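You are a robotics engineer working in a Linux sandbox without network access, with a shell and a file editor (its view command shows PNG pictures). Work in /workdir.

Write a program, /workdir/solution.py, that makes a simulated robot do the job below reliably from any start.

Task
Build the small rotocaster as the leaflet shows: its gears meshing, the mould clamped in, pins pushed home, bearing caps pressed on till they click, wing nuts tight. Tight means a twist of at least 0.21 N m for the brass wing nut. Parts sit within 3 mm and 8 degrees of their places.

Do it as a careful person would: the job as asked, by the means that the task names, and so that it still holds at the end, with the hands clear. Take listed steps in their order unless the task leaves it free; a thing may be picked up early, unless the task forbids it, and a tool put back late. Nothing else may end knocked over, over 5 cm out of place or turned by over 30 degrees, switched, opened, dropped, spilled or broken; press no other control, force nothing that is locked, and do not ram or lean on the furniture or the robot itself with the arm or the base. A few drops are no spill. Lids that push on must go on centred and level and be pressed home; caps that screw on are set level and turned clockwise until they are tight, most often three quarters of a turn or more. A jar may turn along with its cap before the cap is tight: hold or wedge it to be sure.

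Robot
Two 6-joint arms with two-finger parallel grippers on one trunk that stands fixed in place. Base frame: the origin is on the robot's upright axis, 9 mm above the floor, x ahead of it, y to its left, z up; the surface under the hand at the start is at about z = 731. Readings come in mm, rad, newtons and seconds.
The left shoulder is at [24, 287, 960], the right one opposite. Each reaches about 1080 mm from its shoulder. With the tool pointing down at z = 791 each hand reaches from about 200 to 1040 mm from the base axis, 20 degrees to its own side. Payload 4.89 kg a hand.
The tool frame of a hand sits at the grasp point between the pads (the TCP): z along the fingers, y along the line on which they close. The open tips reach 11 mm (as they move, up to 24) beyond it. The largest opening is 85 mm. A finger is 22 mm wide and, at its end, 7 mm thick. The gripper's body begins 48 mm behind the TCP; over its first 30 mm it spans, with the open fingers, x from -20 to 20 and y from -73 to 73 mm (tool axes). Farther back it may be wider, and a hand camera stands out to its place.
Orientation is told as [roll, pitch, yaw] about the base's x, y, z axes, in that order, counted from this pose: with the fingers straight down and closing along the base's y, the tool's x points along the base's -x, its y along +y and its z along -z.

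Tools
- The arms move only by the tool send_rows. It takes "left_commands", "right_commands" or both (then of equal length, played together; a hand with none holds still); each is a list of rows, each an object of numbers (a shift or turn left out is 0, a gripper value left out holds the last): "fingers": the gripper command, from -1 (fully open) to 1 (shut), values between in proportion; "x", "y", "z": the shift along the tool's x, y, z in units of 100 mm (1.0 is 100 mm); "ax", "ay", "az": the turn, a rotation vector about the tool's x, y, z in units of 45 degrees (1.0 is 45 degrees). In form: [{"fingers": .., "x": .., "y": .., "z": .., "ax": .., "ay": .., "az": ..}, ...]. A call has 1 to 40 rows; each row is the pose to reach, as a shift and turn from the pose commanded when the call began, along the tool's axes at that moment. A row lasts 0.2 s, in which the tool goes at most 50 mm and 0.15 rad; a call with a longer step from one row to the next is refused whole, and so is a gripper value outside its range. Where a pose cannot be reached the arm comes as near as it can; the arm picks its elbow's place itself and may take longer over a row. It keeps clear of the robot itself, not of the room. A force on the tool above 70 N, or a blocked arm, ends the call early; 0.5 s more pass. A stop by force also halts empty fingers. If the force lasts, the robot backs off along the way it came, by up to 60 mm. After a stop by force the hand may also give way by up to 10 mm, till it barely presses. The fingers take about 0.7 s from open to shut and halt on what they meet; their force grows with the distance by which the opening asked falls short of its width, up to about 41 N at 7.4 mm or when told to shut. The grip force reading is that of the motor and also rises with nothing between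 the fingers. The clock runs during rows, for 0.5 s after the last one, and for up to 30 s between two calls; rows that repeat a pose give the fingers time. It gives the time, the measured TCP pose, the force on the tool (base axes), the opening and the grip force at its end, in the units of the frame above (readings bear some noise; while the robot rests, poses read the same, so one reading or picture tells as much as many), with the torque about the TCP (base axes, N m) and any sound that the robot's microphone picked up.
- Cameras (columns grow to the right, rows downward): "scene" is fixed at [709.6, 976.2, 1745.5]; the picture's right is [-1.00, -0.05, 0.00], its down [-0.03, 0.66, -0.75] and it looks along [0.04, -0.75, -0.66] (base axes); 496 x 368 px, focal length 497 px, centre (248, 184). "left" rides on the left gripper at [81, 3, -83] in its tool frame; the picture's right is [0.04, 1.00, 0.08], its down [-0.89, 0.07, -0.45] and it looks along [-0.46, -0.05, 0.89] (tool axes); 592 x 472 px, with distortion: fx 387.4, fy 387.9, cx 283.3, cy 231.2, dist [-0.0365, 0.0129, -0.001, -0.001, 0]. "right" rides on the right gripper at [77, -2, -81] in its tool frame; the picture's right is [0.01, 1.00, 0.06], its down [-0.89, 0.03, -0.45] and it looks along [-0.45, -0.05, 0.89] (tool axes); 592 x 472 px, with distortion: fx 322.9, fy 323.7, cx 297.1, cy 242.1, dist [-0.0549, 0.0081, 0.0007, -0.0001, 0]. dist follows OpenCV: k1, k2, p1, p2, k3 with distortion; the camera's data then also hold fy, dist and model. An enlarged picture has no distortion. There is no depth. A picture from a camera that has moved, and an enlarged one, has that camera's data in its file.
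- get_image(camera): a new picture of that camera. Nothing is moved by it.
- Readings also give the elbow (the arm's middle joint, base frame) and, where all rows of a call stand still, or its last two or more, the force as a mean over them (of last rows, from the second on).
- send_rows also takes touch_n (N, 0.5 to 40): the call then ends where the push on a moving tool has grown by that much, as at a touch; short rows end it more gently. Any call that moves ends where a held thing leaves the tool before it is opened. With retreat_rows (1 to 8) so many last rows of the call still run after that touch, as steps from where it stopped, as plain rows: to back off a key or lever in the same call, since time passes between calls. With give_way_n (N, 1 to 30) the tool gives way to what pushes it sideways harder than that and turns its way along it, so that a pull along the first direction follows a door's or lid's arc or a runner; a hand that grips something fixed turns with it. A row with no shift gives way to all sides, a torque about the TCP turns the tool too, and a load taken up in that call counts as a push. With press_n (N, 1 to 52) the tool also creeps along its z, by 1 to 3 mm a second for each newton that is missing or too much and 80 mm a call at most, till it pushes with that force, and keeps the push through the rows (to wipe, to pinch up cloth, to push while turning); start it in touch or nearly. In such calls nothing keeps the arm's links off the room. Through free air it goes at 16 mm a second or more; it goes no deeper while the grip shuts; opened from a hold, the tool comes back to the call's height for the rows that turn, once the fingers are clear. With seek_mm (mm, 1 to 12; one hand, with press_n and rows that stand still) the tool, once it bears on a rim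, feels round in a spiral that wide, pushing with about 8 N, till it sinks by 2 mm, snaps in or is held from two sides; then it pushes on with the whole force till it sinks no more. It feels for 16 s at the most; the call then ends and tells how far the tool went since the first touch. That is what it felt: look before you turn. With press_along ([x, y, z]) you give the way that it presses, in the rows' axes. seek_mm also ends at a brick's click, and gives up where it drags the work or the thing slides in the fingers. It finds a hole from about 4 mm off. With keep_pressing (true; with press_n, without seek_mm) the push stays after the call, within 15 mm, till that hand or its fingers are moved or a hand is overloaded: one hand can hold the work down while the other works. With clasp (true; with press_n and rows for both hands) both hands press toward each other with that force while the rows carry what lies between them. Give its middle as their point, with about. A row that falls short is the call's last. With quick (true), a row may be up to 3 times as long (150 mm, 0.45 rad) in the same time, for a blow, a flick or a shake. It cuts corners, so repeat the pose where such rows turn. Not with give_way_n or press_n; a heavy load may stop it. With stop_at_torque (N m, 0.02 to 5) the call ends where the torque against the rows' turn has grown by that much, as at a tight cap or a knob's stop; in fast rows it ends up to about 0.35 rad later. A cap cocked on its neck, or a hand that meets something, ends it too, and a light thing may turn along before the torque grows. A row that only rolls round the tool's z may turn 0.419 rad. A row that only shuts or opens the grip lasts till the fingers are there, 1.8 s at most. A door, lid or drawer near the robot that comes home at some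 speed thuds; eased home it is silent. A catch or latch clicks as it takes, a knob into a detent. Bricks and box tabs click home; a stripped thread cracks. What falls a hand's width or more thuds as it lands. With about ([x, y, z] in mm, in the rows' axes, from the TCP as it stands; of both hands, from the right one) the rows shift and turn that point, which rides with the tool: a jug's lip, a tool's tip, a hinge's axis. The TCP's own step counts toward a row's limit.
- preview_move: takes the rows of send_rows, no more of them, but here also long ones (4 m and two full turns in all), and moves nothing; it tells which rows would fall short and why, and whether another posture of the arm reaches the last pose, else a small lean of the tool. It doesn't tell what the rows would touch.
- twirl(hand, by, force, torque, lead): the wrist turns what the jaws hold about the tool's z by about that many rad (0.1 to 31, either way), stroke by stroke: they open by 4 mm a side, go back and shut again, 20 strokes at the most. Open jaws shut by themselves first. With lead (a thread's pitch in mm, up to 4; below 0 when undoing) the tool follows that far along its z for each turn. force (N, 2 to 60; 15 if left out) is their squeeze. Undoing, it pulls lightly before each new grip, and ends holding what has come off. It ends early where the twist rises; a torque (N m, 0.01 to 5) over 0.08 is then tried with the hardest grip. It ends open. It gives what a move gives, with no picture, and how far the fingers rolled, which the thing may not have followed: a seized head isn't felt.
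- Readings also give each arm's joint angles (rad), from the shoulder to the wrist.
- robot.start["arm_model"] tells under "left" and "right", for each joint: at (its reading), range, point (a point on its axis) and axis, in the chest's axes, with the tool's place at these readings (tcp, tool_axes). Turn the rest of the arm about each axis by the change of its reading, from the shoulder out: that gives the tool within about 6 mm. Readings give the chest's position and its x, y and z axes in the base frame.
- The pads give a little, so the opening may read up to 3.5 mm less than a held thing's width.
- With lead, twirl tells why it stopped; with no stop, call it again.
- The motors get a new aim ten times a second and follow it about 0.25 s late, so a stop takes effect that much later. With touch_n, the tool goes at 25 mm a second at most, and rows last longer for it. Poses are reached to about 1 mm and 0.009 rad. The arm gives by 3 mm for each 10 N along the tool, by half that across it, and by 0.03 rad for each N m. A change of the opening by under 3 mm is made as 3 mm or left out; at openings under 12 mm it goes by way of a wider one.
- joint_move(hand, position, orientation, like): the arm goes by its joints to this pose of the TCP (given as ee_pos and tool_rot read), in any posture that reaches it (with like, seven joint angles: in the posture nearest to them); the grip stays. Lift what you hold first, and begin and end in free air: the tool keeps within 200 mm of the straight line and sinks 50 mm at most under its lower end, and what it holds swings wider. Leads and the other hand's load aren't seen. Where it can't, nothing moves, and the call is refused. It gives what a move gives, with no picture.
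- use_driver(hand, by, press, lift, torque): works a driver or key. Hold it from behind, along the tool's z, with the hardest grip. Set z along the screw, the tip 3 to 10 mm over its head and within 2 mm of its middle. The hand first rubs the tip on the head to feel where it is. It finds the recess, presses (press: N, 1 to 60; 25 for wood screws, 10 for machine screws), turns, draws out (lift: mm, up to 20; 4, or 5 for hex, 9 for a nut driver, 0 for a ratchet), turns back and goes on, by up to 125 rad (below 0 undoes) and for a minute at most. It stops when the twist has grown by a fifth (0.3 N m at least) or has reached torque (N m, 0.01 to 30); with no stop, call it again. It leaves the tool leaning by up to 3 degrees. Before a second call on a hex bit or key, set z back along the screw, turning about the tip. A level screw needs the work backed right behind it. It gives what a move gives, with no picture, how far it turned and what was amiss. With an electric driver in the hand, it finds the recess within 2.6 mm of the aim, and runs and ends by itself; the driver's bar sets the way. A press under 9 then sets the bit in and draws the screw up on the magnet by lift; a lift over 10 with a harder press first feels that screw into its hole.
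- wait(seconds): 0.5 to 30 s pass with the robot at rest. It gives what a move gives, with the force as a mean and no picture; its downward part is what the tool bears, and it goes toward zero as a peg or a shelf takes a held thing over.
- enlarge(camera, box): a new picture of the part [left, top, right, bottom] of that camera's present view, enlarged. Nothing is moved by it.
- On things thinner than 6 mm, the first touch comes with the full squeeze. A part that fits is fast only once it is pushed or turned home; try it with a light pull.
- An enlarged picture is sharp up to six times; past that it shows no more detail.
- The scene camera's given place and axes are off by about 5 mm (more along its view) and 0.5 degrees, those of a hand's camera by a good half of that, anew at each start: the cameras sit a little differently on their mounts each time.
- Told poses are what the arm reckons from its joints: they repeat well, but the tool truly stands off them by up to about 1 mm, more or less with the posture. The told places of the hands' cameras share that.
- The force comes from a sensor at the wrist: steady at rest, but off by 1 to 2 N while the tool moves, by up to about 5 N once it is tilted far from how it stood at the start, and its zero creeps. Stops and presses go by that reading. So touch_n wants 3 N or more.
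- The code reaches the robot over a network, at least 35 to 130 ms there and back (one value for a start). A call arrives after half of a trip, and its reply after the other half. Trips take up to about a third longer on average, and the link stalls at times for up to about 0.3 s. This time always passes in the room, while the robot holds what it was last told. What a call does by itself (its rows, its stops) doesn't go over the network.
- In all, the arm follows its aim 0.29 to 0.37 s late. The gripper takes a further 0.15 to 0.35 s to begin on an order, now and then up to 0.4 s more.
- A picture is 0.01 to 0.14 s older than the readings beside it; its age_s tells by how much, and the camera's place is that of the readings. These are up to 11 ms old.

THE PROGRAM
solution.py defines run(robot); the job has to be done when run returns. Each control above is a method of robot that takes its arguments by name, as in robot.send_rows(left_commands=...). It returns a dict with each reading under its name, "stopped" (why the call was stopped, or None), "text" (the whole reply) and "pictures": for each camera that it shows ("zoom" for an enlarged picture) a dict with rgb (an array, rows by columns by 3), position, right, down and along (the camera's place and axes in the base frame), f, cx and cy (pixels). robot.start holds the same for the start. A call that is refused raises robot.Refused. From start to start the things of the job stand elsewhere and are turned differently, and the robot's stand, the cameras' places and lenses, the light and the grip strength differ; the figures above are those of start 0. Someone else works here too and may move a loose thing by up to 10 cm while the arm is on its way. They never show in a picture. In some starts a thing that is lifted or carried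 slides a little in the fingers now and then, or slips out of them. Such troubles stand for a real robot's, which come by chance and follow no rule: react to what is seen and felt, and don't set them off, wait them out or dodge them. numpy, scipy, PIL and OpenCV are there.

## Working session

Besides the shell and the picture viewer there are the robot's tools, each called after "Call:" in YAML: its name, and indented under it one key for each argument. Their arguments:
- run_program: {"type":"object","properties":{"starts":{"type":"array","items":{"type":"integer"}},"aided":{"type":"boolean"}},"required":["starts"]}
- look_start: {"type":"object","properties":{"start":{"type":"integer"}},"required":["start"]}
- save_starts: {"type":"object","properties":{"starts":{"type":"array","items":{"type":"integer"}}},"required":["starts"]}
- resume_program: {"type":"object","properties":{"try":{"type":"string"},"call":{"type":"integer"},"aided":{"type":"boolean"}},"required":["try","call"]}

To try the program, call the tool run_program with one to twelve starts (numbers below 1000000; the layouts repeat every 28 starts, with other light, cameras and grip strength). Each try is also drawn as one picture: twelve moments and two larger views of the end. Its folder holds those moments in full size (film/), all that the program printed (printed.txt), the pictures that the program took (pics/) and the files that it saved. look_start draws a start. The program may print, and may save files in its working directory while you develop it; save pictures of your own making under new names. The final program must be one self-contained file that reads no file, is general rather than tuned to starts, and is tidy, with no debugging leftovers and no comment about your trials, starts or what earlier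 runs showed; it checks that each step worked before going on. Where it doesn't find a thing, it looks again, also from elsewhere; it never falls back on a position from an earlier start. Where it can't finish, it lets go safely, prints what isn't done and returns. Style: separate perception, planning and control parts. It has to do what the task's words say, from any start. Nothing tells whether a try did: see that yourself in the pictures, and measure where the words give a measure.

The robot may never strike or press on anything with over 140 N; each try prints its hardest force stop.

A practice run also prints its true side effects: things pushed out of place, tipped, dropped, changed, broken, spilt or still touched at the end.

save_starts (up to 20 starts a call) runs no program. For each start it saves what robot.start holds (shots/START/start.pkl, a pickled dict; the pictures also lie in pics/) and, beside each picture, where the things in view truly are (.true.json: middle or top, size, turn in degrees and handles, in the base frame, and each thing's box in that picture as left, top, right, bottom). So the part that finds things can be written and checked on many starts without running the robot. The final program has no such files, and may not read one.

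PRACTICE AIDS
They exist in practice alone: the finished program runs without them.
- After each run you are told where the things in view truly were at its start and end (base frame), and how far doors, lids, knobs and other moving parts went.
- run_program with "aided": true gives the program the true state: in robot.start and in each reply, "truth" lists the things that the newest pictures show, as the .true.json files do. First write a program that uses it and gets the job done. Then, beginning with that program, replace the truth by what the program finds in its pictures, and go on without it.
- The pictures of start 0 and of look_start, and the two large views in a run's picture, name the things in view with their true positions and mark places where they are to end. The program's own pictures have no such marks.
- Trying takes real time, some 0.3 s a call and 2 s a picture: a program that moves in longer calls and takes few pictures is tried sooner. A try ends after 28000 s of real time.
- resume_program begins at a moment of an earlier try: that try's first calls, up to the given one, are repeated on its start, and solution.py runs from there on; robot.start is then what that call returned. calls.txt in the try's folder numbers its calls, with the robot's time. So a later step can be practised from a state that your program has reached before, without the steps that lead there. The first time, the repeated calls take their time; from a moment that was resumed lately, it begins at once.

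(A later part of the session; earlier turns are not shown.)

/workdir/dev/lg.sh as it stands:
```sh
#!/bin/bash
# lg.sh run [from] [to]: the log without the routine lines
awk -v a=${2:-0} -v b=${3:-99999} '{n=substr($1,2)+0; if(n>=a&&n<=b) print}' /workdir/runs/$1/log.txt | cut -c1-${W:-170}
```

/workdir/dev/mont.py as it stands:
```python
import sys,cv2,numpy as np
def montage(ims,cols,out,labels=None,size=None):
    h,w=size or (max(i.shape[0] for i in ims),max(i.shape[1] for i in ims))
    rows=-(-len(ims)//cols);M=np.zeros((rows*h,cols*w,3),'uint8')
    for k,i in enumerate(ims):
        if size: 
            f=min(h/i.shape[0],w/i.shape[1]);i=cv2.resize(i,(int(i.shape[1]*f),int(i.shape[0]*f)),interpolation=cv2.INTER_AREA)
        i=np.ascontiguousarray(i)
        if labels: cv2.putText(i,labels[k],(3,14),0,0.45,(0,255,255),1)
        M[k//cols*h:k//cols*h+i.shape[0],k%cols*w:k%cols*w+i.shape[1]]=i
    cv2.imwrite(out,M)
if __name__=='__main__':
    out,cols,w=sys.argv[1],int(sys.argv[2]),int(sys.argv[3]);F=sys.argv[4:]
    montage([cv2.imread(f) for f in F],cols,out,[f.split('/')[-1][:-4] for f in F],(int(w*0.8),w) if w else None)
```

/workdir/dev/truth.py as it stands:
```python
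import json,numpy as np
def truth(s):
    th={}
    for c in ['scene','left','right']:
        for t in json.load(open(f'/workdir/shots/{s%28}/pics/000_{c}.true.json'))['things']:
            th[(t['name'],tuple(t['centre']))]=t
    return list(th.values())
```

```bash
cd /workdir && cat src/70_skills.py src/80_job.py
```

```text
# ======================================================================================================================
# Control: taking parts, setting them down and fitting them in
# ======================================================================================================================

HOVER = 6.0
MOST_WEIGHT = 11.0
CAP_FORCE = 55.0
NUT_TWIST = 0.4
NUT_PITCH = 1.0
NUT_OPENING = 40.0


class Handler(Scout):
    """Moves parts about on the table."""

    def reach_for(self, transfer):
        """Takes the hand to the part, once a close look has shown that it is still there. Tells if it touched early."""
        arm, part, grasp = transfer.arm, transfer.part, transfer.grasp
        self.travel(arm, backed_off(transfer.pick.tool, APPROACH), transfer.pick.opening)
        self.world.confirm(part, arm.look(part.corners, 20))
        moved = difference(part.pose, transfer.pick.frame, grasp.points)
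        if norm(moved[:3]) > 3 or norm(moved[3:]) > 0.1:
            raise Setback(f"the {part.name} has shifted")
        tool = grasp.tools(part.pose, skewed=True)
        return bool(arm.steer(backed_off(tool, 35), rest=0) or arm.move(tool, touch_n=8))

    def grip(self, transfer):
        arm, part, grasp = transfer.arm, transfer.part, transfer.grasp
        if not self.reach_for(transfer):
            arm.set_fingers(0)
            trace("grip", part.name, arm.hand, arm.width - grasp.widths, transfer.cost, grasp.costs, np.arccos(-0.99999 * arm.tool[2, 2]) / DEG)
            if grasp.widths - 3 < arm.width < grasp.skewed_widths + 2:
                part.pose = arm.tool @ inverse(grasp.frames)
                return arm.take(part)
        self.release(arm, max(transfer.pick.opening, arm.width + 6))
        if part in self.world.loose():
            self.world.forget(part)
        raise Setback(f"the fingers didn't close properly on the {part.name}")

    def carry(self, transfer, lead):
        """Takes the part to where its way into its new place begins."""
        arm, part = transfer.arm, transfer.part
        self.grip(transfer)
        if not all(arm.draw(way, MOST_WEIGHT) for way in (way_from_under(self.world, arm), LIFT * Z) if way.any()):
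            self.release(arm, transfer.pick.opening)
            self.world.forget(part)
            raise Setback(f"the {part.name} is caught on something")
        self.travel(arm, shifted(transfer.put.tool, lead))

    def back_off(self, arm):
        arm.move(within_reach(arm.model, backed_off(arm.aim, APPROACH)), rest=2)
        arm.aim = arm.tool

    def release(self, arm, opening):
        arm.held = None
        if arm.width < opening - 1:
            arm.set_fingers(opening)
        self.back_off(arm)

    def set_down(self, arm, station):
        """Lowers the held part, which may have slid in the fingers, till it touches the table, and lets go."""
        part = arm.held
        if not arm.steer(shifted(station.tool, 16 * Z), rest=0, touch_n=5):
            arm.shift(-18 * Z, 2, touch_n=4)
        self.release(arm, station.opening)
        part.pose = station.frame
        if abs(part.pose[2, 2]) < 0.999:
            return self.world.forget(part)
        self.world.confirm(part, arm.look(part.corners, 20))

    def move_aside(self, transfer):
        self.world.moved.append(transfer.part.name)
        self.carry(transfer, LIFT * Z)
        self.set_down(transfer.arm, transfer.put)

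    def put_away(self, arm):
        """Sets what the arm holds down on a free spot."""
        if not (station := resting_station(self.world, arm, arm.held, inverse(arm.hold), arm.width)):
            raise Setback(f"there is no place to set the {arm.held.name} down")
        self.travel(arm, shifted(station.tool, LIFT * Z))
        self.set_down(arm, station)

    def free_hands(self):
        for arm in self.arms:
            if arm.held:
                self.put_away(arm)
            if arm.dropped:
                trace("dropped", arm.dropped.name, arm.dropped.centre - Z * self.world.floor)
                if arm.dropped is not self.world.base:
                    self.world.forget(arm.dropped)
                arm.dropped = None
                self.back_off(arm)

    def slide(self, transfer):
        """Draws a part over the table to its new place."""
        arm, part = transfer.arm, transfer.part
        self.park(arm.other)
        self.grip(transfer)
        stopped = arm.move(shifted(transfer.put.tool, Z), 8, touch_n=30)
        self.release(arm, transfer.put.opening)
        self.world.confirm(part, arm.look())
        if stopped:
            self.inspect()
            raise Setback(f"the {part.name} met something on its way")

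    def wipe(self, transfer):
        """Draws a flat part over the table under the finger tips. It has to be looked for afterwards."""
        arm, part = transfer.arm, transfer.part
        self.world.works_at_edge = True
        self.park(arm.other)
        if self.reach_for(transfer) or arm.shift(-30 * Z, 2, touch_n=4):
            goal = shifted(transfer.put.tool, arm.way_left(transfer.put.tool, -Z) * Z)
            arm.move(goal, 8, press_n=8, press_along=(-Z @ arm.aim[:3, :3]).tolist())
            trace("wiped", difference(arm.tool, goal), arm.force)
            arm.aim, part.pose = arm.tool, transfer.put.frame
        self.back_off(arm)
        self.world.forget(part)


class Fitter(Handler):
    """Builds parts onto the machine. While one hand brings a part, the other's camera watches from the side."""

    def watch(self, arm, part, seat):
        host = self.world.host(seat)
        worth = measuring_worth(self.world, arm, [part, host], seat.mouth(host))
        if not self.face(arm.other, seat.mouth(host), 260, worth):
            raise Setback(f"the {seat.name}'s seat can't be watched")

    def measure(self, arm, part, seat):
        """Finds the part, held or in its seat, and the machine in both hands' views. Tells whether that went well."""
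        host = self.world.host(seat)
        points = np.r_[part.corners, part.at(seat.frame(host)).corners]
        own, other = arm.look(points), arm.other.look(points)
        trace("dump", self.world, part, arm.tool if arm.held else SEATS.index(seat), own, other)
        guesses = guesses_in_hand(part, arm.tool) if arm.held else guesses_in_seat(part, seat, host)
        return self.world.measure(part, guesses, own, other)

    def home(self, arm, seat):
        """The tool's pose with the held part home."""
        return arm.held.nearest_pose(seat.poses(arm.held, self.world.host(seat))) @ inverse(arm.hold)

    def line_up(self, arm, seat):
        """Brings the held part right before its seat, and gives the tool's pose with the part home."""
        part, host = arm.held, self.world.host(seat)
        self.watch(arm, part, seat)
        for count in range(4):
            if not self.measure(arm, part, seat):
                raise Setback(f"the {part.name} and its seat weren't seen well")
            arm.take(part)
            home, way = self.home(arm, seat), seat.direction(host)
            goal = shifted(home, -way * (seat.depth * host.scale + HOVER))
            if not has_room(self.world, arm, home):
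                raise Setback(f"the {part.name} has slid too far in the fingers")
            nose = apply(inverse(home) @ seat.frame(host), np.multiply(seat.nose, host.scale))
            off = difference(arm.tool, goal, nose)
            trace("line up", off[:3], off[3:] / DEG)
            if count and norm(cross(off[:3], way)) < 0.45 and norm(off[3:]) < 0.01 + 0.5 / part.shape.radius:
                break
            arm.settle(goal, nose, way)
        return home

    @contextmanager
    def braced(self, transfer):
        """Keeps the other arm's finger tips behind the machine, if the seat has a backing that they can get at."""
        arm, way = transfer.arm.other, transfer.seat.direction(self.world.host(transfer.seat))
        station = transfer.seat.backing and bracing(self.world, transfer)
        if station and self.try_travel(arm, shifted(station.tool, LIFT * way), station.opening):
            arm.steer(station.tool, 6)
            yield
            arm.shift(LIFT * way)
        else:
            yield

    def enter(self, arm, seat, home, may_seek):
        """Takes the held part into its seat till it meets something, and tells whether it is past the rim."""
        way, depth = seat.direction(self.world.host(seat)), seat.depth * self.world.scale
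        arm.advance(home, way, 1 if seat.name == "crank" else 2.5, touch_n=6)
        trace("in", difference(arm.tool, home)[:3])
        if arm.way_left(home, way) < (depth + 3 if seat.name == "wing nut" else depth - min(5, depth / 2)):
            return True
        if may_seek and seat.name != "wing nut":
            arm.seek(way)
            arm.align(home, way)
            return self.enter(arm, seat, home, False)
        return False

    def make_fast(self, arm, seat, home):
        """Brings a part that has gone in all the way home."""
        way = seat.direction(self.world.host(seat))
        if seat.name.endswith("cap"):
            self.click(arm, home, way)
        elif seat.name == "wing nut":
            self.screw(arm, seat, 2 * np.pi * (arm.way_left(home, way) - 0.6) / NUT_PITCH)
        else:
            if seat.name == "pin" or arm.way_left(home, way) > 0.8:
                arm.push(home, way, 12)
            if arm.way_left(home, way) > 1.5:
                arm.push(home, way, 50 if seat.backing else 25)

    def click(self, arm, home, way):
        """Presses the held cap on till it clicks. One that stays silent is tried with a light pull.

        If that takes it off although it was right down, it is the wrong way up.
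        """
        if arm.push(home, way, CAP_FORCE, until="snap"):
            return
        cap, was_down = arm.held, arm.way_left(home, way) < 0.5
        if arm.draw(-LIFT * way, 5):
            if was_down:
                cap.pose = cap.turned(cap.pose, UPSIDE_DOWN)
                arm.take(cap)
            raise Setback(f"the {cap.name} doesn't click")

    def screw(self, arm, seat, angle):
        """Turns the held nut on by an angle, in strokes of half a turn. Ends where it is tight, and tells whether."""
        nut, stud = arm.held, seat.frame(self.world.host(seat))[:3, 3]
        self.park(arm.other)
        if nut.pose[2, 3] - stud[2] > 4:
            arm.shift(-2 * Z)
            angles = np.arange(0, max(0.1, ROLL_LIMIT - 0.1 - arm.roll), 0.13)
            arm.follow([nudged(arm.aim, np.r_[0, 0, 0, -step * Z], stud) for step in angles])
            angle -= angles[-1]
        arm.held, centred = None, np.r_[nut.centre[:2], stud[2] + 2 + tip_reach(arm.width)]
        arm.set_fingers(NUT_OPENING)
        arm.steer(arm.model.tool(centred, -Z, arm.roll))
        stopped = is_tight = False
        while angle > 0.3 and not is_tight:
            if arm.roll > ROLL_LIMIT - 1:
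                arm.set_fingers(NUT_OPENING)
                arm.spin(-np.pi, 0.4)
            if arm.width > NUT_OPENING - 5:
                arm.set_fingers(0)
            if arm.width < 10:
                break
            before = arm.roll
            is_tight = stopped and self.tighten(arm)
            if not is_tight:
                stopped = arm.spin(min(angle, ROLL_LIMIT - 0.1 - arm.roll), 0.3, stop_at_torque=0.08)
            angle -= max(arm.roll - before, 0.3)
        nut.pose = pose(stud, arm.tool[:3, :3] @ UPSIDE_DOWN @ turn(0.4 * bool(is_tight) * Z))
        arm.set_fingers(NUT_OPENING)
        return bool(is_tight)

    def tighten(self, arm):
        """Turns on in small steps. The pads slip on the hub of a seated nut till they meet its wings."""
        twists = []
        for count in range(18):
            arm.spin(0.035, 0.035, rest=1)
            twists.append(arm.torque[2])
            if twists[-1] > NUT_TWIST or count > 3 and max(twists[-3:]) < 0.045:
                break
        trace("twists", np.array(twists))
        return twists[-1] > NUT_TWIST

    def check_seated(self, arm, part, seat):
        """Looks how the part that the arm has let go sits, and counts it as built on if it is home."""
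        world, host = self.world, self.world.host(seat)
        world.built.pop(seat, None)
        if not arm.other.faces(seat.mouth(host)):
            self.watch(arm, part, seat)
        if not self.measure(arm, part, seat):
            world.forget(part)
            raise Setback(f"the {part.name} wasn't seen in its seat")
        trace("seated", part.name, seat.offset(part, host)[:3], seat.offset(part, host)[3:] / DEG)
        if not seat.holds(part, host):
            raise Setback(f"the {part.name} isn't home")
        world.built[seat] = part

    def insert(self, transfer, may_seek):
        """Lines the held part up and tells whether it went in. If so it is made fast and let go."""
        arm, seat = transfer.arm, transfer.seat
        home = self.line_up(arm, seat)
        before = arm.tool
        with self.braced(transfer):
            if has_entered := self.enter(arm, seat, home, may_seek):
                self.make_fast(arm, seat, home)
                self.release(arm, transfer.put.opening)
            else:
                arm.steer(before, 5)
        return has_entered

    def fit_in(self, transfer):
        """Takes the part to its seat and makes it fast there. Failing that, it is drawn back the way it came."""
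        arm, seat = transfer.arm, transfer.seat
        self.carry(transfer, -seat.direction(self.world.host(seat)) * (seat.depth + 20))
        start = arm.tool
        try:
            if not any(self.insert(transfer, may_seek=count or seat.backing) for count in range(3)):
                raise Setback(f"the {seat.name} didn't go in")
        finally:
            if arm.held:
                arm.steer(start, 5, touch_n=20)
        self.check_seated(arm, transfer.part, seat)

    def finish(self, transfer):
        """Grips a part that has gone part of the way into its seat, and brings it home."""
        arm, seat = transfer.arm, transfer.seat
        self.travel(arm, backed_off(transfer.pick.tool, APPROACH), transfer.pick.opening)
        with self.braced(transfer):
            self.grip(transfer)
            home = self.home(arm, seat)
            if seat.name != "wing nut" and not seat.backing:
                arm.align(home, -Z)
            self.make_fast(arm, seat, home)
            self.release(arm, transfer.pick.opening)
        self.check_seated(arm, transfer.part, seat)

    def ease_over(self, transfer, way):
        """Shifts a part of the machine, with all that is built onto it, within its play."""
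        arm = transfer.arm
        self.grip(transfer)
        goal = shifted(arm.tool, way)
        arm.steer(goal, 2)
        arm.shift(difference(goal, arm.tool)[:3] @ unit(way) * unit(way), 2, rest=2)
        trace("eased", way, difference(goal, arm.tool)[:3], arm.force)
        self.release(arm, transfer.pick.opening)
        for part in self.world.load_of(transfer.part)[1:]:
            part.pose = shifted(part.pose, way)

    def turn_tight(self, transfer):
        """Grips a nut that has been run down, and turns it till it is tight."""
        self.grip(transfer)
        is_tight = self.screw(transfer.arm, transfer.seat, 40)
        self.release(transfer.arm, NUT_OPENING)
        self.check_seated(transfer.arm, transfer.part, transfer.seat)
        if not is_tight:
            raise Setback("a wing nut didn't get tight")
# ======================================================================================================================
# The job
# ======================================================================================================================

MOST_SETBACKS_IN_A_ROW, MOST_STEPS = 10, 120


class Job:
    """Works through the leaflet, each time doing the first thing that is left to do."""

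    def __init__(self, robot):
        self.rig = Rig(robot)
        self.arms = self.rig.arms
        self.world = self.fitter = None
        self.tight_nuts = []
        self.centrings = 0
        self.is_checked = False

    def look_over(self):
        world = World([arm.camera for arm in self.arms], survey(self.rig))
        world.site = choose_site(world, self.arms)
        self.world, self.fitter = world, Fitter(self.arms, world)

    def advance(self, seat):
        """Does the next thing toward filling the seat."""
        world, fitter = self.world, self.fitter
        self.is_checked = False
        if not world.loose(seat.name):
            fitter.search_all_over(seat.name)
        elif not (transfer := next_transfer(world, self.arms, seat)):
            world.site = world.site if world.built else choose_site(world, self.arms)
            raise Setback(f"there is no way to get the {seat.name} to its seat")
        elif transfer.part is world.base:
            fitter.slide(transfer)
        elif transfer.is_pressed:
            fitter.wipe(transfer)
        elif not transfer.seat:
            fitter.move_aside(transfer)
        elif world.has_gone_in(transfer.part):
            fitter.finish(transfer)
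        else:
            fitter.fit_in(transfer)

    def tighten(self, seat):
        if not (transfer := transfer_to_seat(self.world, self.arms, self.world.built[seat], seat)):
            raise Setback("a wing nut can't be reached")
        self.fitter.turn_tight(transfer)
        self.tight_nuts.append(transfer.part)

    def check(self):
        """Looks the machine over. Where the work has shifted the frames along their axle, they are set back."""
        world = self.world
        self.fitter.inspect()
        self.is_checked = True
        if len(world.built) < len(SEATS) or self.centrings > 2:
            return
        frame = world.built[AXLE_SEAT]
        way = -AXLE_SEAT.offset(frame, world.base)[0] * world.base.pose[:3, 0]
        trace("frames off", way)
        if norm(way) > 1 and (transfer := level_transfer(world, self.arms, frame, shifted(frame.pose, way), room=1)):
            self.is_checked, self.centrings = False, self.centrings + 1
            self.fitter.ease_over(transfer, way)

    def left_to_do(self):
        """The steps that are left, as (what it is, how it is done). Both nuts are run down, then tightened."""
        if not self.world:
            return [("find the parts and build the machine", self.look_over)]
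        steps = []
        for seat in SEATS:
            if seat is SEATS[-1]:
                steps += [("tighten a wing nut", partial(self.tighten, nut)) for nut in reversed(SEATS)
                          if nut.name == "wing nut" and self.world.built.get(nut) not in self.tight_nuts]
            if seat not in self.world.built:
                steps.append((f"fit the {seat.name}", partial(self.advance, seat)))
        return steps + [("check the machine", self.check)] * (not self.is_checked)

    def work(self):
        setbacks = 0
        for _ in range(MOST_STEPS):
            trace("checkpoint", self)
            count = len(self.left_to_do())
            try:
                if self.world:
                    self.fitter.free_hands()
                    self.fitter.keep_track()
                if not self.left_to_do():
                    return
                self.left_to_do()[0][1]()
                setbacks *= len(self.left_to_do()) == count
            except Setback as setback:
                trace("setback", setback)
                setbacks += 1
                if setbacks > MOST_SETBACKS_IN_A_ROW:
                    raise
            for arm in self.arms:
                arm.whim = DICE.normal(0, 0.3 * min(setbacks // 2, 2), (3, 3))
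        raise Setback("the work got no further")

    def withdraw(self):
        """Sets down what the hands hold and takes them away from the work."""
        if self.fitter:
            self.fitter.free_hands()
            for arm in 2 * self.arms:
                self.fitter.park(arm)


def run(robot):
    job = Job(robot)
    for step in (job.work, job.withdraw):
        try:
            step()
        except Setback as setback:
            print(f"Stopped: {setback}.")
    left = [what for what, _ in job.left_to_do()]
    print(f"Not done: {', '.join(left)}." if left else "The rotocaster is built.")
```

```bash
cd /workdir && cat dev/lib.py dev/sol.sh dev/rv.py; W=220 dev/lg.sh 029_start72 | tail -40
```

```text
import glob,pickle,sys,time,os,json,traceback
sys.path.insert(0,'/workdir/dev')
for _f in sorted(glob.glob(os.environ.get('SRC','/workdir/src')+'/*.py')): exec(compile(open(_f).read(),_f,'exec'))
from mont import montage
from truth import truth
np.set_printoptions(suppress=True,linewidth=160,precision=2)
cv2.setNumThreads(1)
T0=time.time()
class Counted:
    """robot wrapper that counts calls"""
    n=0;t=0;stop=99;live=False;text='';log=None;setbacks=[];hook=None;quiet=False
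    def __init__(s,r): s.r=r;s.start=r.start;s.Refused=r.Refused;Counted.live=True;Counted.log=open('log.txt','w')
    def __getattr__(s,k):
        if k.startswith('_'): raise AttributeError(k)
        def f(**a):
            if Counted.hook: Counted.hook(k,a)
            o=getattr(s.r,k)(**a);Counted.n+=1;Counted.t=o.get('t',Counted.t);Counted.text=o['text'];return o
        return f
    def __reduce__(s): return (int,())
class Halt(BaseException): pass
def overlay(v,parts):
    im=v.rgb[...,::-1].copy()
    for p in parts:
        P,_=visible_edges(v,p,parts,min(-q.boxes.reach(-Z) for q in parts))
        for u in v.project(apply(p.pose,P)): cv2.circle(im,tuple((u*16).astype(int).tolist()),12,(255,0,255),-1,cv2.LINE_AA,4)
    return im
def say(*a):
    if not Counted.quiet: print(f'[{Counted.n}]',*[round(float(x),2) if isinstance(x,(float,np.floating)) else x for x in a],flush=True,file=Counted.log or sys.stdout)
def trace(*a):
    a=list(a)
    if a[0]=='reply':
        if 'out of reach' in a[3]: say('SHORT',' '.join(l for l in a[3].split('\n') if 'reach' in l or 'joint angles' in l or 'ee_pos' in l or 'tool_rot' in l))
        if not (a[2] or a[1] and 'as was asked' not in a[1] and 'torque' not in a[1]): return
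        a=[(a[1] or '')[:90],a[2].split('\n')[0]]
    if a[0]=='dump':
        if Counted.live: pickle.dump(a[1:],open(f'd{Counted.n:04d}.pkl','wb'))
        return
    if a[0]=='route':
        _,w,arm,goal,opening,route=a
        if route: return
        s=Surroundings(w,arm);a=['no route',arm.hand,s.gap(arm.aim,opening),s.gap(goal,opening),goal[:3,3]]
    if a[0]=='seek': a=['seek',' '.join(l for l in a[1].split('\n') if not l.startswith(('left_','right_','chest','t:')))[:300]]
    if a[0]=='setback': Counted.setbacks.append(f'{Counted.n}:{a[1]}'[:60]);a=['SETBACK',a[1]]
    if a[0]=='checkpoint':
        j=a[1];k=len(j.world.built) if j.world else -1;Counted.job=j
        if Counted.live: pickle.dump((j,Counted.n),open(f'ck{Counted.n:04d}.pkl','wb'))
        say(f'== built {k} t {Counted.t:.0f} real {time.time()-T0:.0f}',*(j.world.missing() if j.world else []))
        if k>=Counted.stop: raise Halt
        return
    for i,x in enumerate(a):
        if isinstance(x,list) and x and isinstance(x[0],View):
            if Counted.live:
                n=f'v{Counted.n:04d}';cv2.imwrite(n+'.jpg',np.hstack([cv2.resize(overlay(v,a[i+1]),(640,510),interpolation=cv2.INTER_AREA) for v in x]))
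            a[i:]=[]
            break
    say(*a)
def dev_run(robot,resume=None,stop=99):
    global Job
    Counted.stop=stop;robot=Counted(robot);Real=Job
    if resume:
        job,Counted.n=pickle.load(open(resume,'rb'));upgrade(job);job.rig.robot=robot
        def Job(r):
            globals()['Job']=Real;return job
    try: run(robot)
    except Halt: pass
    except Exception:
        say(traceback.format_exc());print('CRASH',traceback.format_exc()[-400:])
    print(f'calls {Counted.n} t {Counted.t:.0f} real {time.time()-T0:.0f} setbacks {len(Counted.setbacks)}')
def seat_no(k): return SEATS[k]
Seat.__reduce__=lambda s:(seat_no,(SEATS.index(s),))
def upgrade(j):
    w=j.world
    if w and not hasattr(w,'lane'):
        t=w.table;w.lane=[];t.strangers=[Boxes.of([s]) for s in t.strangers];c=np.percentile(np.nonzero(t.top)[1],(25,75)).astype(int);e=t.grid.position(np.c_[t.top.argmax(0)[c]-.5,c]);t.edge=pose(np.r_[e.mean(0),w.floor],turn(-np.arctan2(*(e[1]-e[0]))*Z))
    if w and not hasattr(w,'works_at_edge'): w.works_at_edge=False
    if not hasattr(j,'centrings'): j.centrings=0
    return j
#!/bin/bash
# usage: sol.sh [stop] [runs/NNN_startX/ckNNNN.pkl] ; freezes a copy of src so that editing can go on
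R=None; [ -n "$2" ] && R="'/workdir/$2'"
cat > /workdir/solution.py <<F
import sys
sys.path.insert(0,'/workdir/dev')
import lib
$3
def run(robot): lib.dev_run(robot,$R,${1:-99})
F
import lib
from sv import *
from pc import pics
def ck(run,n): 
    F=sorted(glob.glob(f'/workdir/runs/{run}/ck*.pkl'));j=pickle.load(open([f for f in F if int(f[-8:-4])<=n][-1],"rb"))[0];return upgrade(j)
def views_of(run,calls,job):
    V=[];P=pics(run)
    for n in calls:
        f=P[n];j=json.load(open(f[:-3]+'json'));j['rgb']=cv2.imread(f)[...,::-1].copy()
        arm=max(job.arms,key=lambda a:a.model.side*j['position'][1]) if 'camera' not in j else [a for a in job.arms if a.hand in str(j['camera'])][0];tool=camera_frame(j)@inverse(arm.mount)
        V.append(View(j,arm.camera,arm.body(tool,60)))
    return V
def show(V,parts,k=.5): cv2.imwrite('/workdir/tmp/a.png',np.hstack([cv2.resize(overlay(v,parts),(int(640*k),int(510*k)),interpolation=cv2.INTER_AREA) for v in V]))
def survey_of(run):
    job=pickle.load(open(sorted(glob.glob(f'/workdir/runs/{run}/ck*.pkl'))[1],'rb'))[0];calls=sorted(pics(run))[:22];V=[];W=[]
    for a in job.arms: a.camera=Camera()
    for k,n in enumerate(calls):
        f=pics(run)[n];j=json.load(open(f[:-3]+'json'));j['rgb']=cv2.imread(f)[...,::-1].copy();V.append((j,job.arms[k%2]))
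    for k in range(0,22,2):
        B=Boxes.join([a.body(camera_frame(j)@inverse(a.mount),85) for j,a in V[k:k+2]])
        W+=[View(j,a.camera,B) for j,a in V[k:k+2]]
    return job,W
def runs(*pre): return [os.path.basename(r) for p in pre for r in sorted(glob.glob(f'/workdir/runs/{p}*'))]
def plan_view(w,extra=(),k=.6):
    g=w.table.grid;im=cv2.cvtColor(cv2.resize(np.uint8(80*(w.table.room>0)+40*(w.table.room>25)),None,fx=g.cell*k,fy=g.cell*k,interpolation=0),cv2.COLOR_GRAY2BGR)
    def draw(B,c):
        for C in B.corners: cv2.polylines(im,[cv2.convexHull(np.int32(((C[:,:2]-g.low)*k)[:,::-1].copy()))],True,c,1)
    for p in w.parts: draw(p.boxes,(0,255,255))
    for B in extra: draw(B,(255,0,255))
    return im[::-1,::-1]
[317] confirm inner frame 0.8
[317] SETBACK the inner frame has shifted
[317] == built 5 t 597 real 7
[319] review inner frame 0.79 0.63 0.39
[319] review short cap 0.87 0.52 1.21
[319] machine 0.83 517 [ 0.66  0.03  0.02  0.    0.   -0.  ]
[321] confirm inner frame 0.77
[324] grip inner frame right -0.13 1.63 1.5 0.3
[325] drawn [-0.09  0.1   2.73] False
[331] confirm inner frame 0.82
[331] == built 5 t 620 real 26
[333] review inner frame 0.83 0.65 0.56
[333] review short cap 0.85 0.53 1.08
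[333] machine 0.79 458 [0.16 0.04 0.02 0.   0.   0.  ]
[336] confirm rest 0.95
[341] wiped [ 0.4   0.02  0.    0.   -0.01 -0.  ] [2.  0.4 7.7]
[342] == built 5 t 648 real 47 rest
[344] review long cap 0.92 0.52 1.79
[344] review long cap 0.91 0.52 1.18
[344] review wing nut 0.75 0.64 5.38
[344] machine 0.79 24 [-0.24  1.07 -0.   -0.   -0.   -0.  ]
[350] machine 0.86 427 [-0.58 -1.45 -0.    0.   -0.    0.  ]
[350] review inner frame 0.68 2.46 0.58
[350] review long cap 0.9 1.5 0.91
[350] review short cap 0.92 0.52 0.5
[350] review short cap 0.88 0.9 0.93
[350] review pin 0.7 0.98 1.15
[350] review mould 0.63 1.64 1.33
[350] spot rest 0.74 1.61 [ 626.99 -468.65  755.7 ]
[356] stray rest 0.84 1.47 [ 626.86 -468.53    8.51] [-1.  0. -0.] True
[356] no route right 18.0 18.0 [ 520.27 -465.21  755.59]
[357] SHORT left_ee_pos: [468.6, 558.7, 1077.7] left_tool_rot: [0.004, -0.003, -0.001] left_joint angles: [-0.642, -0.185, 0.0, 1.906, 1.724, 1.571, -0.646] right_ee_pos: [598.8, -519.1, 964.2] right_tool_rot: [-1.558, 0
[357] SETBACK the right arm was stopped on its way: out of reach
[357] == built 5 t 685 real 80
[359] review long cap 0.93 0.52 1.41
[359] review wing nut 0.79 0.63 5.21
[359] machine 0.7 63 [ 0.71  1.65  0.   -0.   -0.   -0.  ]
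[359] no route right 18.0 18.0 [ 520.27 -465.21  755.59]
[361] SHORT left_ee_pos: [468.7, 558.7, 1077.6] left_tool_rot: [0.004, -0.002, -0.001] left_joint angles: [-0.642, -0.185, 0.0, 1.906, 1.724, 1.573, -0.646] right_ee_pos: [588.1, -577.9, 951.4] right_tool_rot: [1.566, -0
[361] SETBACK the right arm was stopped on its way: out of reach
```

```bash
cd /workdir && cat src/48_world.py src/50_planning.py; grep -n -A12 '"rest"' src/20_kit.py | head -50
```

```text
# ======================================================================================================================
# Perception: what is known of the table and the parts on it
# ======================================================================================================================

WORK_AREA = (np.array([430.0, -1000]), np.array([1350.0, 1000]))


class World:
    """The table and the parts.

    The machine is the base and the parts that have been built into their seats. The site is where it is to stand.
    Lost parts are kept as they were last known. The lane is room that is being cleared.
    """

    def __init__(self, cameras, views):
        heights = []
        for camera in cameras:
            learn_colours(camera, views)
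            specks, colours = calibrate(camera, views)
            heights.extend(specks[likeness(colours, camera, "table") > 0.5, 2])
        self.table = TableMap(WORK_AREA, np.percentile(heights, 22), views, [])
        self.base = base = find_base(np.percentile(heights, 22), self.table, views)
        base.pose = max(base.same_poses(base.pose), key=lambda frame: frame[1, 0])
        self.floor, self.site, self.works_at_edge = base.pose[2, 3], base.pose, False
        self.parts, self.built, self.moved, self.lost, self.lane = [base], {}, [], [], []
        self.add_standing(views)
        guesses = [Guess([part], (5, 5, 3, 1e-5, 1e-5, 0.1)) for part in self.parts]
        fit(guesses, views, self.parts, (3, 2, 2, 1.5, 1.2, 1), scale_doubt=0.01,
            cameras={camera: (2, 2, 2, 0.004, 0.004, 0.004) for camera in cameras})
        self.floor = np.median([-part.boxes.reach(-Z) for part in self.parts])
        self.add_standing(views)
        self.table = TableMap(WORK_AREA, self.floor, views, self.parts)

    @property
    def scale(self):
        return self.base.scale

    @property
    def machine(self):
        return [self.base, *self.built.values()]

    def loose(self, name=None):
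        return [part for part in self.parts if part not in self.machine and name in (None, part.name)]

    def besides(self, *parts):
        return [part for part in self.parts if part not in parts]

    def missing(self):
        """The names of the parts whose places aren't known, once for each."""
        names = [part.name for part in self.parts]
        return [name for name, kind in KIT.items() for _ in range(kind.count - names.count(name))]

    def host(self, seat):
        """The part of the machine that bears the seat; of two alike, the one that was built on in the same turn."""
        hosts = [self.built.get(other) for other in SEATS if other.name == seat.host] or [self.base]
        return hosts[[other for other in SEATS if other.name == seat.name].index(seat) % len(hosts)]

    def has_gone_in(self, part):
        return any(seat.name == part.name and self.host(seat) and seat.guides(part, self.host(seat)) for seat in SEATS)

    def obstacles(self, without=(), with_table=True):
        """Boxes round all things. The room before the table is kept out of too, till it is needed."""
        table = Boxes.of([box((0 if self.works_at_edge else -450, 900), 2400, (-100, 0))])
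        table = table.moved(shifted(self.table.edge, -100 * Z * (not with_table)))
        return Boxes.join([table, *self.table.strangers, *(part.boxes for part in self.besides(*without))])

    def has_room_for(self, part):
        """Whether the part is over the table and doesn't reach into a known one."""
        points = apply(part.pose, part.shape.faces[0] - 1.5 * part.shape.faces[1])
        inside = [other.shape.contains(apply(inverse(other.pose), points)) for other in self.parts]
        return self.table.holds(part.centre) and np.any([*inside, points[:, 2] < self.floor - 2], 0).mean() < 0.08

    def forget(self, part):
        self.parts.remove(part)
        self.built = {seat: other for seat, other in self.built.items() if other is not part}
        self.lost.insert(0, part)

    def add_standing(self, views):
        """Adds those of the missing parts that stand upright on the table."""
        for name in dict.fromkeys(self.missing()):
            blank, count = Part(name, self.scale, np.eye(4)), self.missing().count(name)
            for quality, part in find_standing(blank, count, self.floor, self.table, views, self.parts):
                if quality > LEAST_QUALITY and self.has_room_for(part) and name in self.missing():
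                    self.parts.append(part)

    def spot(self, name, views, place):
        """What looks most like a missing part round a place, in any attitude, or None."""
        blank, area = Part(name, self.scale, np.eye(4)), (place[:2] - 260, place[:2] + 260)
        shape, clues = blank.shape, [Clues(view, self, self.parts) for view in views]
        frames = likely_poses(shape, random_poses(shape, clues, area, self.floor), clues, self.floor)
        frames = [*likely_poses(shape, varied(shape, frames, CUBE_TURNS), clues, self.floor), *frames]
        frames = [frame for frame in frames if self.table.holds(blank.at(frame).centre)] or frames
        frames += [lost.pose for lost in self.lost if lost.name == name]
        quality, shown, part = best_free_fit(blank, frames, views, self.parts, self.floor)
        trace("spot", name, quality, shown, part.centre, views, [part])
        return part if quality > 0.8 * LEAST_QUALITY else None

    def add_stray(self, part, views):
        """Adds a spotted part if close views bear it out."""
        quality, shown, part = best_free_fit(part, [part.pose], views, self.parts, self.floor)
        trace("stray", part.name, quality, shown, part.centre - self.floor * Z, part.pose[2, :3], self.has_room_for(part), views, [part])
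        if quality > 1.2 * LEAST_QUALITY and self.has_room_for(part):
            last = next((lost for lost in self.lost if lost.name == part.name), part.at(np.eye(4)))
            part.pose = last.nearest_pose(part.lookalike_poses(part.pose))
            self.parts.append(part)

    def straighten(self):
        """Takes out of the machine's measured poses what the play in its seats can't account for."""
        offsets = {seat: seat.offset(self.built[seat], self.host(seat)).clip(np.negative(seat.play), seat.play)
                   for seat in SEATS if seat in self.built and self.host(seat)}
        yaw = np.arctan2(self.base.pose[1, 0], self.base.pose[0, 0])
        self.base.pose = pose(np.r_[self.base.pose[:2, 3], self.floor], turn(yaw * Z))
        for seat, off in offsets.items():
            self.built[seat].pose = seat.frame(self.host(seat)) @ small_pose(off)

    def load_of(self, host):
        """A part of the machine with all that is built onto it."""
        return [host] + [load for seat, part in self.built.items() if self.host(seat) is host
                         for load in self.load_of(part)]

    def fit_as_one(self, parts, frames, views, doubt, spans):
        """Fits parts that move as one from poses of the first, till one is good enough. Gives the best guess."""
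        best, most = None, -np.inf
        for frame in frames:
            guess = Guess([part.at(frame @ inverse(parts[0].pose) @ part.pose) for part in parts], doubt, frame[:3, :3])
            fit([guess], views, self.besides(*parts) + guess.parts, spans, self.floor)
            score = guess.evidence - 0.5 * norm(guess.parts[0].corners - parts[0].corners).max()
            best, most = (guess, score) if score > most else (best, most)
            if best.agreement > 0.72 or most == 0:
                break
        if best.agreement > 0.45:
            for part, seen in zip(parts, best.parts):
                part.pose = seen.pose
        return best

    def likely_bases(self, views):
        """Yields the base's pose, and then the poses round about that the views speak for."""
        yield self.base.pose
        places = [(inverse(self.base.pose) @ part.pose, solid) for part in self.machine for solid in part.shape.solids]
        whole = Shape([replace(solid, centre=apply(frame, solid.centre), axes=frame[:3, :3] @ solid.axes)
                       for frame, solid in places if not solid.is_rod], spacing=8)
        steps = DICE.normal(0, (100, 100, 0, 0, 0, 0.5), (5000, 6)) * DICE.random((5000, 1))
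        frames = varied(whole, [self.base.pose], turns(steps[:, 3:]), steps[:, :3])
        clues = [Clues(view, self, self.loose()) for view in views]
        yield from likely_poses(whole, frames, clues, self.floor - 1, (1, 1, 0, 0, 0, 0.5))

    def follow_frames(self, views):
        """Finds how each frame, with all that is built onto it, has moved within its play."""
        for seat, part in self.built.items():
            if part.name.endswith("frame"):
                steps = [share * step for step in np.diag(seat.play) for share in (-0.7, 0.7, -1.4, 1.4)]
                starts = [part.pose] + [part.pose @ small_pose(step) for step in steps]
                self.fit_as_one(self.load_of(part), starts, views, seat.play, (2, 1.5, 1))

    def locate_machine(self, views):
        """Fits the machine as a whole, with what is on its way in. Tells whether it was found, or is hardly in view."""
        entering = [part for part in self.loose() if self.has_gone_in(part)]
        self.straighten()
        before = self.base.pose
        found = self.fit_as_one(self.machine + entering, self.likely_bases(views), views, LEVEL_DOUBT,
                                np.geomspace(8, 1.5, 6))
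        trace("machine", found.agreement, found.sought, difference(self.base.pose, before))
        self.follow_frames(views)
        return found.agreement > 0.45 or found.sought < 150

    def recheck(self, part, views):
        """Forgets a part if the views show that it is gone. Gives its new pose if they show well that it has moved."""
        quality, shown, seen = fitted_freely(part, views, self.besides(part), self.floor)
        moved = norm(seen.corners - part.corners).mean()
        if shown > 0.5: trace("review", part.name, quality, shown, moved)
        if shown > 0.5 and quality < 0.6 * LEAST_QUALITY:
            trace("gone", part.name, quality, shown, views, [part])
            self.forget(part)
        return seen.pose if shown > 0.8 and quality > 1.5 * LEAST_QUALITY and moved > 3 else None

    def review(self, views):
        """Brings all that is known up to date with good views."""
        if not self.locate_machine(views):
            raise Setback("the machine isn't where it was")
        for part in self.besides(self.base):
            if (frame := self.recheck(part, views)) is not None:
                part.pose = frame
                self.built = {seat: other for seat, other in self.built.items()
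                              if other is not part or not self.host(seat) or seat.holds(part, self.host(seat), 1.5)}

    def confirm(self, part, view):
        """Fits a part that hasn't been tipped to a close view. A loose one that it doesn't show is forgotten."""
        if part in self.machine or self.has_gone_in(part):
            if not self.locate_machine([view]) and part is self.base:
                raise Setback("the base isn't where it was")
            return
        quality, seen = fitted_nearby(part, [view], self.besides(part))
        trace("confirm", part.name, quality, [view], [seen])
        if quality < LEAST_QUALITY:
            self.forget(part)
            raise Setback(f"the {part.name} isn't where it was")
        part.pose = seen.pose

    def measure(self, part, guesses, own, other):
        """Fits the machine and a part at it to both hands' views, and tells whether both were seen well.

        The arms differ a little on where things are, so the other hand's camera may shift for this once.
        """
        views, camera = [own, other], other.camera
        self.straighten()
        before = {known: known.pose for known in self.parts}
        for is_retry in (False, True):
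            other.camera = replace(camera)
            cameras = {other.camera: (1, 1, 1, 0.002, 0.002, 0.002)}
            if is_retry:
                self.locate_machine(views)
            machine = Guess(self.machine, (3, 3, 1, 0.003, 0.003, 0.02))
            fit([machine], views, self.parts, np.geomspace(3 if is_retry else 8, 1.5, 6), self.floor, cameras)
            if machine.agreement > 0.7:
                break
        self.follow_frames(views)
        part.pose = best_guess(guesses, views, self.besides(part), self.floor)
        guess = Guess([part], (1, 1, 1, 0.02, 0.02, 0.02))
        rest = [Guess([known], (0.5, 0.5, 0.5, 0.005, 0.005, 0.005)) for known in self.machine]
        fit([guess, *rest], views, self.parts, (1.5, 1.5, 1.2, 1, 0.8, 0.6), self.floor, cameras)
        trace("measure" + "!" * is_retry, round(100 * machine.agreement), *[f"{g.parts[0].name[0]}{g.agreement * 100:.0f}" for g in [guess, *rest] if g.sought > 20 or g is guess], views, [part, *self.machine])
        if guess.agreement > 0.45 and sum(known.evidence for known in rest) > 0:
            return True
        for known, frame in before.items():
            known.pose = frame
        return False
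# ======================================================================================================================
# Planning: ways for the arms, and places to look from
# ======================================================================================================================

ROW_SHIFT, ROW_TURN = 45.0, 0.135
MARGIN = 18.0


def glide(model, start, goal):
    """Poses, one to a row, along which the tool's place, its pointing and the last joint all change evenly."""
    ends = np.array([np.r_[tool[:3, 3], tool[:3, 2], model.roll(tool)] for tool in (start, goal)])
    count = int(norm(goal[:3, 3] - start[:3, 3]) / ROW_SHIFT) + 1
    while True:
        poses = [model.tool(state[:3], unit(state[3:6]), state[6]) for state in np.linspace(*ends, count + 1)]
        widest = max(norm(difference(a, b)[3:]) for a, b in itertools.pairwise(poses))
        if widest < ROW_TURN or count > 150:
            return poses[1:]
        count = int(count * widest / ROW_TURN) + 1


def within_reach(model, tool):
    """The pose, drawn in toward the arm's root as far as it takes to reach it."""
    pointing, roll, inward = tool[:3, 2], model.roll(tool), unit((model.root - tool[:3, 3]) * (1, 1, 0))
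    for _ in range(20):
        if model.slack(tool) < 8:
            tool = model.tool(tool[:3, 3] + 12 * inward, pointing, roll)
    return tool


def backed_off(tool, distance):
    return tool @ pose(-distance * Z)


def strain(model, tools):
    """How awkward poses are for an arm: by their lean, the stretch and the roll; endless where out of reach."""
    lean = np.arccos(np.clip(-tools[..., 2, 2], -1, 1))
    return (lean / 0.7) ** 2 + np.maximum(0, 50 - model.slack(tools)) / 45 + (model.roll(tools) / 4.5) ** 2 + np.where(
        model.slack(tools) < 0, np.inf, 0)


class Surroundings:
    """What one arm has to keep clear of."""

    def __init__(self, world, arm):
        other = arm.other.body()
        self.arm, self.table = arm, world.table
        self.boxes = Boxes.join([world.obstacles([arm.held]), replace(other, radii=other.radii + 20)])

    def gap(self, tool, width=None):
        """The room about the arm and its load at a pose; below zero also where the pose is out of bounds."""
        arm = self.arm
        loads = [arm.held.at(tool @ arm.hold)] if arm.held else []
        if arm.model.slack(tool) < -2 or tool[0, 3] < 330 or not all(self.table.holds(load.centre) for load in loads):
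            return -np.inf
        return Boxes.join([arm.body(tool, width), *(load.boxes for load in loads)]).gap(self.boxes, MARGIN)

    def way_out(self, width):
        """Poses that lead the arm from where it stands to where it is free, with as little ado as will do."""
        start = self.arm.aim
        ways = [distance * unit(way) for distance in (0, 25, 50, 90)
                for way in (Z, -start[:3, 2], Z - X, Z + X, Z + Y, Z - Y)]
        way = next((way for way in ways if self.gap(shifted(start, way), width) > 0), ways[0])
        return [shifted(start, share * way) for share in np.linspace(0, 1, int(norm(way) / 10) + 1)]

    def route(self, goal, width=None, roundabout=True):
        """Poses, one to a row, that lead the arm to the goal and ease it in there, or None."""
        model, (*way_out, start) = self.arm.model, self.way_out(width)
        ends = [(tool[:3, 3], self.gap(tool, width)) for tool in (start, goal)]
        if ends[1][1] < 0.5:
            return None

        def is_clear(tool):
            needed = [max(gap, 0) - 1 + 0.12 * max(0, norm(tool[:3, 3] - end) - 40) for end, gap in ends]
            return self.gap(tool, width) >= min(margin, *needed)

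        for count, stops in enumerate(itertools.islice(self._detours(start, goal), 150 if roundabout else 9)):
            margin = np.interp(count, (40, 120), (MARGIN, 4))
            poses = [tool for a, b in itertools.pairwise([start, *stops, goal]) for tool in glide(model, a, b)]
            if all(map(is_clear, poses)) and all(is_clear(between(a, b, share)) for share in (1 / 3, 2 / 3)
                                                 for a, b in itertools.pairwise([start, *poses])):
                poses = [*way_out, start, *poses]
                return poses[1:-1] + [between(poses[-2], goal, share) for share in (0.55, 0.85, 1)]
        return None

    def _detours(self, start, goal):
        """Yields lists of poses to go by: none, ever higher ones, ones to the arm's own side, then random ones."""
        model, level = self.arm.model, max(start[2, 3], goal[2, 3])

        def over(outs, rise, spread=0):
            ups = [shifted(tool, np.r_[DICE.normal(0, spread, 2), max(0, level + rise - tool[2, 3])]) for tool in outs]
            stops = [outs[0], *(within_reach(model, tool) for tool in ups), outs[1]]
            return [tool for tool in stops if min(norm(difference(tool, end)) for end in (start, goal)) > 1]

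        yield []
        for rise, back in itertools.product((0, 50, 110, 180, 260), (0, 70)):
            yield over([backed_off(tool, back) for tool in (start, goal)], rise)
        for first, last, rise in itertools.product((200, 400, 0), (0, 250), (0, 90, 200)):
            yield over([shifted(start, first * model.side * Y), shifted(goal, last * model.side * Y)], rise)
        while True:
            outs = [shifted(tool, DICE.choice([0, 30, 100]) * DICE.normal((-0.5, model.side, 1), 1))
                    for tool in (start, goal)]
            yield over(outs, DICE.uniform(30, 250), DICE.choice([15, 80]))


def parking_pose(arm, floor):
    return tool_down((470, 560 * arm.model.side, floor + 330))


def edge_information(part, eye, focus, spread, screens):
    """What the part's edges near a point tell an eye about its shift and turn there, as a 6 x 6 matrix."""
    points, tangents, outward = part.shape.outline(apply(inverse(part.pose), eye))
    points, tangents = apply(part.pose, points + outward), tangents @ part.pose[:3, :3].T
    seen = np.nonzero(norm(points - focus) < norm(points - focus).min() + spread)[0]
    step = len(seen) // 100 + 1
    seen = seen[::step]
    for screen in screens:
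        seen = seen[~screen.blocks(eye, points[seen])]
    normals = unit(cross(points[seen] - eye, tangents[seen]))
    slopes = np.c_[normals, cross(points[seen] - focus, normals) / min(part.shape.radius, 60)]
    return step * slopes.T @ slopes


def measuring_worth(world, arm, parts, focus):
    """A measure of how much an eye adds to the arm's own view of the parts about a point."""
    screens, spread = [arm.body(), *world.parts], np.clip(parts[0].shape.radius, 65, 120)
    known = [edge_information(part, arm.eye, focus, spread, screens) / 4 + np.eye(6) for part in parts]
    return lambda eye: np.log(norm(cross(unit(eye - focus), unit(arm.eye - focus))) + 0.01) - sum(
        np.log(np.trace(np.linalg.inv(edge_information(part, eye, focus, spread, screens) + information)))
        for part, information in zip(parts, known))


def searching_worth(world, focus, spread, eyes):
    """A measure of how much an eye adds to the earlier ones' views of the surroundings of a point."""
    spots = focus + spread * np.array([(x, y, 0) for x in np.linspace(-1, 1, 7) for y in np.linspace(-1, 1, 7)])

    def shown(eye):
        return ~np.any([part.blocks(eye, spots) for part in world.parts], 0)

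    weights = 1 / (1 + np.sum([shown(eye) for eye in eyes], 0))
    return lambda eye: np.log(np.sum(weights * shown(eye)) * unit(eye - focus)[2] ** 0.5 + 0.1) + 1.5 * np.log(
        min([norm(cross(unit(eye - focus), unit(other - focus))) for other in eyes] + [0.7]) + 0.01)


def viewing_poses(world, arm, focus, distance, worth):
    """Yields poses from which the arm's camera faces a point, those first that are worth most and soon reached."""
    bearings = [(a * DEG, e * DEG) for a in range(0, 360, 20) for e in (15, 30, 48, 70)]
    outward = np.array([(np.cos(a) * np.cos(e), np.sin(a) * np.cos(e), np.sin(e)) for a, e in bearings])
    spins = np.array([turn(k * np.pi / 6 * Z) @ turn(0.25 * Y) for k in range(12)])
    tools = np.tile(np.eye(4), (len(outward), 2, len(spins), 1, 1))
    tools[..., :3, :3] = frame_along(-outward)[:, None, None] @ spins
    distances = np.array([distance, distance + 110])[:, None]
    tools[..., :3, 3] = focus + distances[..., None] * outward[:, None, None] - tools[..., :3, :3] @ arm.mount[:3, 3]
    turning = norm(tools[..., :3, 2] - arm.aim[:3, 2]) + np.abs(arm.model.roll(tools) - arm.model.roll(arm.aim))
    effort = (np.maximum(norm(tools[..., :3, 3] - arm.aim[:3, 3]) / ROW_SHIFT, turning / ROW_TURN) / 60
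              + (distances - distance) / 400 + arm.dislike(tools) / 3)
    effort[arm.model.slack(tools) < 10] = np.inf
    for k in np.nonzero(np.isfinite(effort).any((1, 2)))[0]:
        effort[k] -= worth(focus + distance * outward[k])
    surroundings = Surroundings(world, arm)
    for k in np.argsort(effort, axis=None)[:np.isfinite(effort).sum()]:
        if surroundings.gap(tools.reshape(-1, 4, 4)[k]) >= MARGIN:
            yield tools.reshape(-1, 4, 4)[k]
44:    "rest": Kind(
45-        2, [box(18, 156, (0, 108.8), "orange", 1.2)],
46-        [Pinch((0, y, 96), X, 18, abs(y) / 40) for y in (0, 30, -30, 62, -62)],
47-        (HALF_TURN,), 6, hides_its_top=True),
48-    "base": Kind(
49-        1, [box(340, 190, (0, 20), "pine", 0.8)] + both_sides(lambda s: [
50-            box((124 * s, 166 * s), 88, (20, 54), "pine", 0.8), box((135.5 * s, 154.5 * s), 57, (20, 54)),
51-            rod((124 * s, 0, 41), s * X, 42, 9), box((40.5 * s, 59.5 * s), 157, (9, 20)),
52-            rod((145 * s, 36.3, 54), Z, 0.3, 8, "steel"), rod((145 * s, -36.3, 54), Z, 0.3, 8, "steel")]),
53-        [Pinch((145, y, 41), X, 42, abs(y) / 60) for y in (0, 30, -30)],
54-        (HALF_TURN,), 6),
55-    "upright": Kind(
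56-        2, [box(18, 56, (0, 116), "pine", 1.2), box(18, 11, (105, 116), None, 1.2), rod((-9, 0, 21.6), X, 18, 9)]
--
242:    *(Seat("rest", "base", (50 * s, 0, 9), 11, play=(0.7, 0.7, 0.1, 0.005, 0.06, 0.01)) for s in SIDES),
243-    Seat("outer frame", "base", (0, 0, 117.5), 16, play=(2.5, 1.5, 0.3, 0.03, 0.003, 0.01)),
244-    *(Seat("long cap", "upright", (0, 0, 116), 10) for s in SIDES),
245-    Seat("inner frame", "outer frame", (0, 0, 0), 21, play=(0.7, 1.5, 0.3, 0.005, 0.03, 0.01)),
246-    *(Seat("short cap", "outer frame", (0, -72 * s, 24), 10) for s in SIDES),
247-    Seat("mould", "inner frame", (0, 0, 6), 6, play=(1.2, 1.2, 0.1, 0.005, 0.005, 0.03)),
248-    Seat("clamp bar", "inner frame", (0, 0, 52), 19.4, play=(1, 1, 0.2, 0.02, 0.015, 0.02)),
249-    *(Seat("wing nut", "inner frame", (0, -47 * s, 64), 7.4, play=(0.3, 0.3, 0.7, 0.01, 0.01, 9)) for s in SIDES),
250-    Seat("crank", "outer frame", (156.5, 0, 12), 19.5, -X, backing=(-166, 0, 41), play=(0.5, 1, 1, 0.14, 0.04, 0.04)),
251-]
252-AXLE_SEAT = next(seat for seat in SEATS if seat.name == "outer frame")
```

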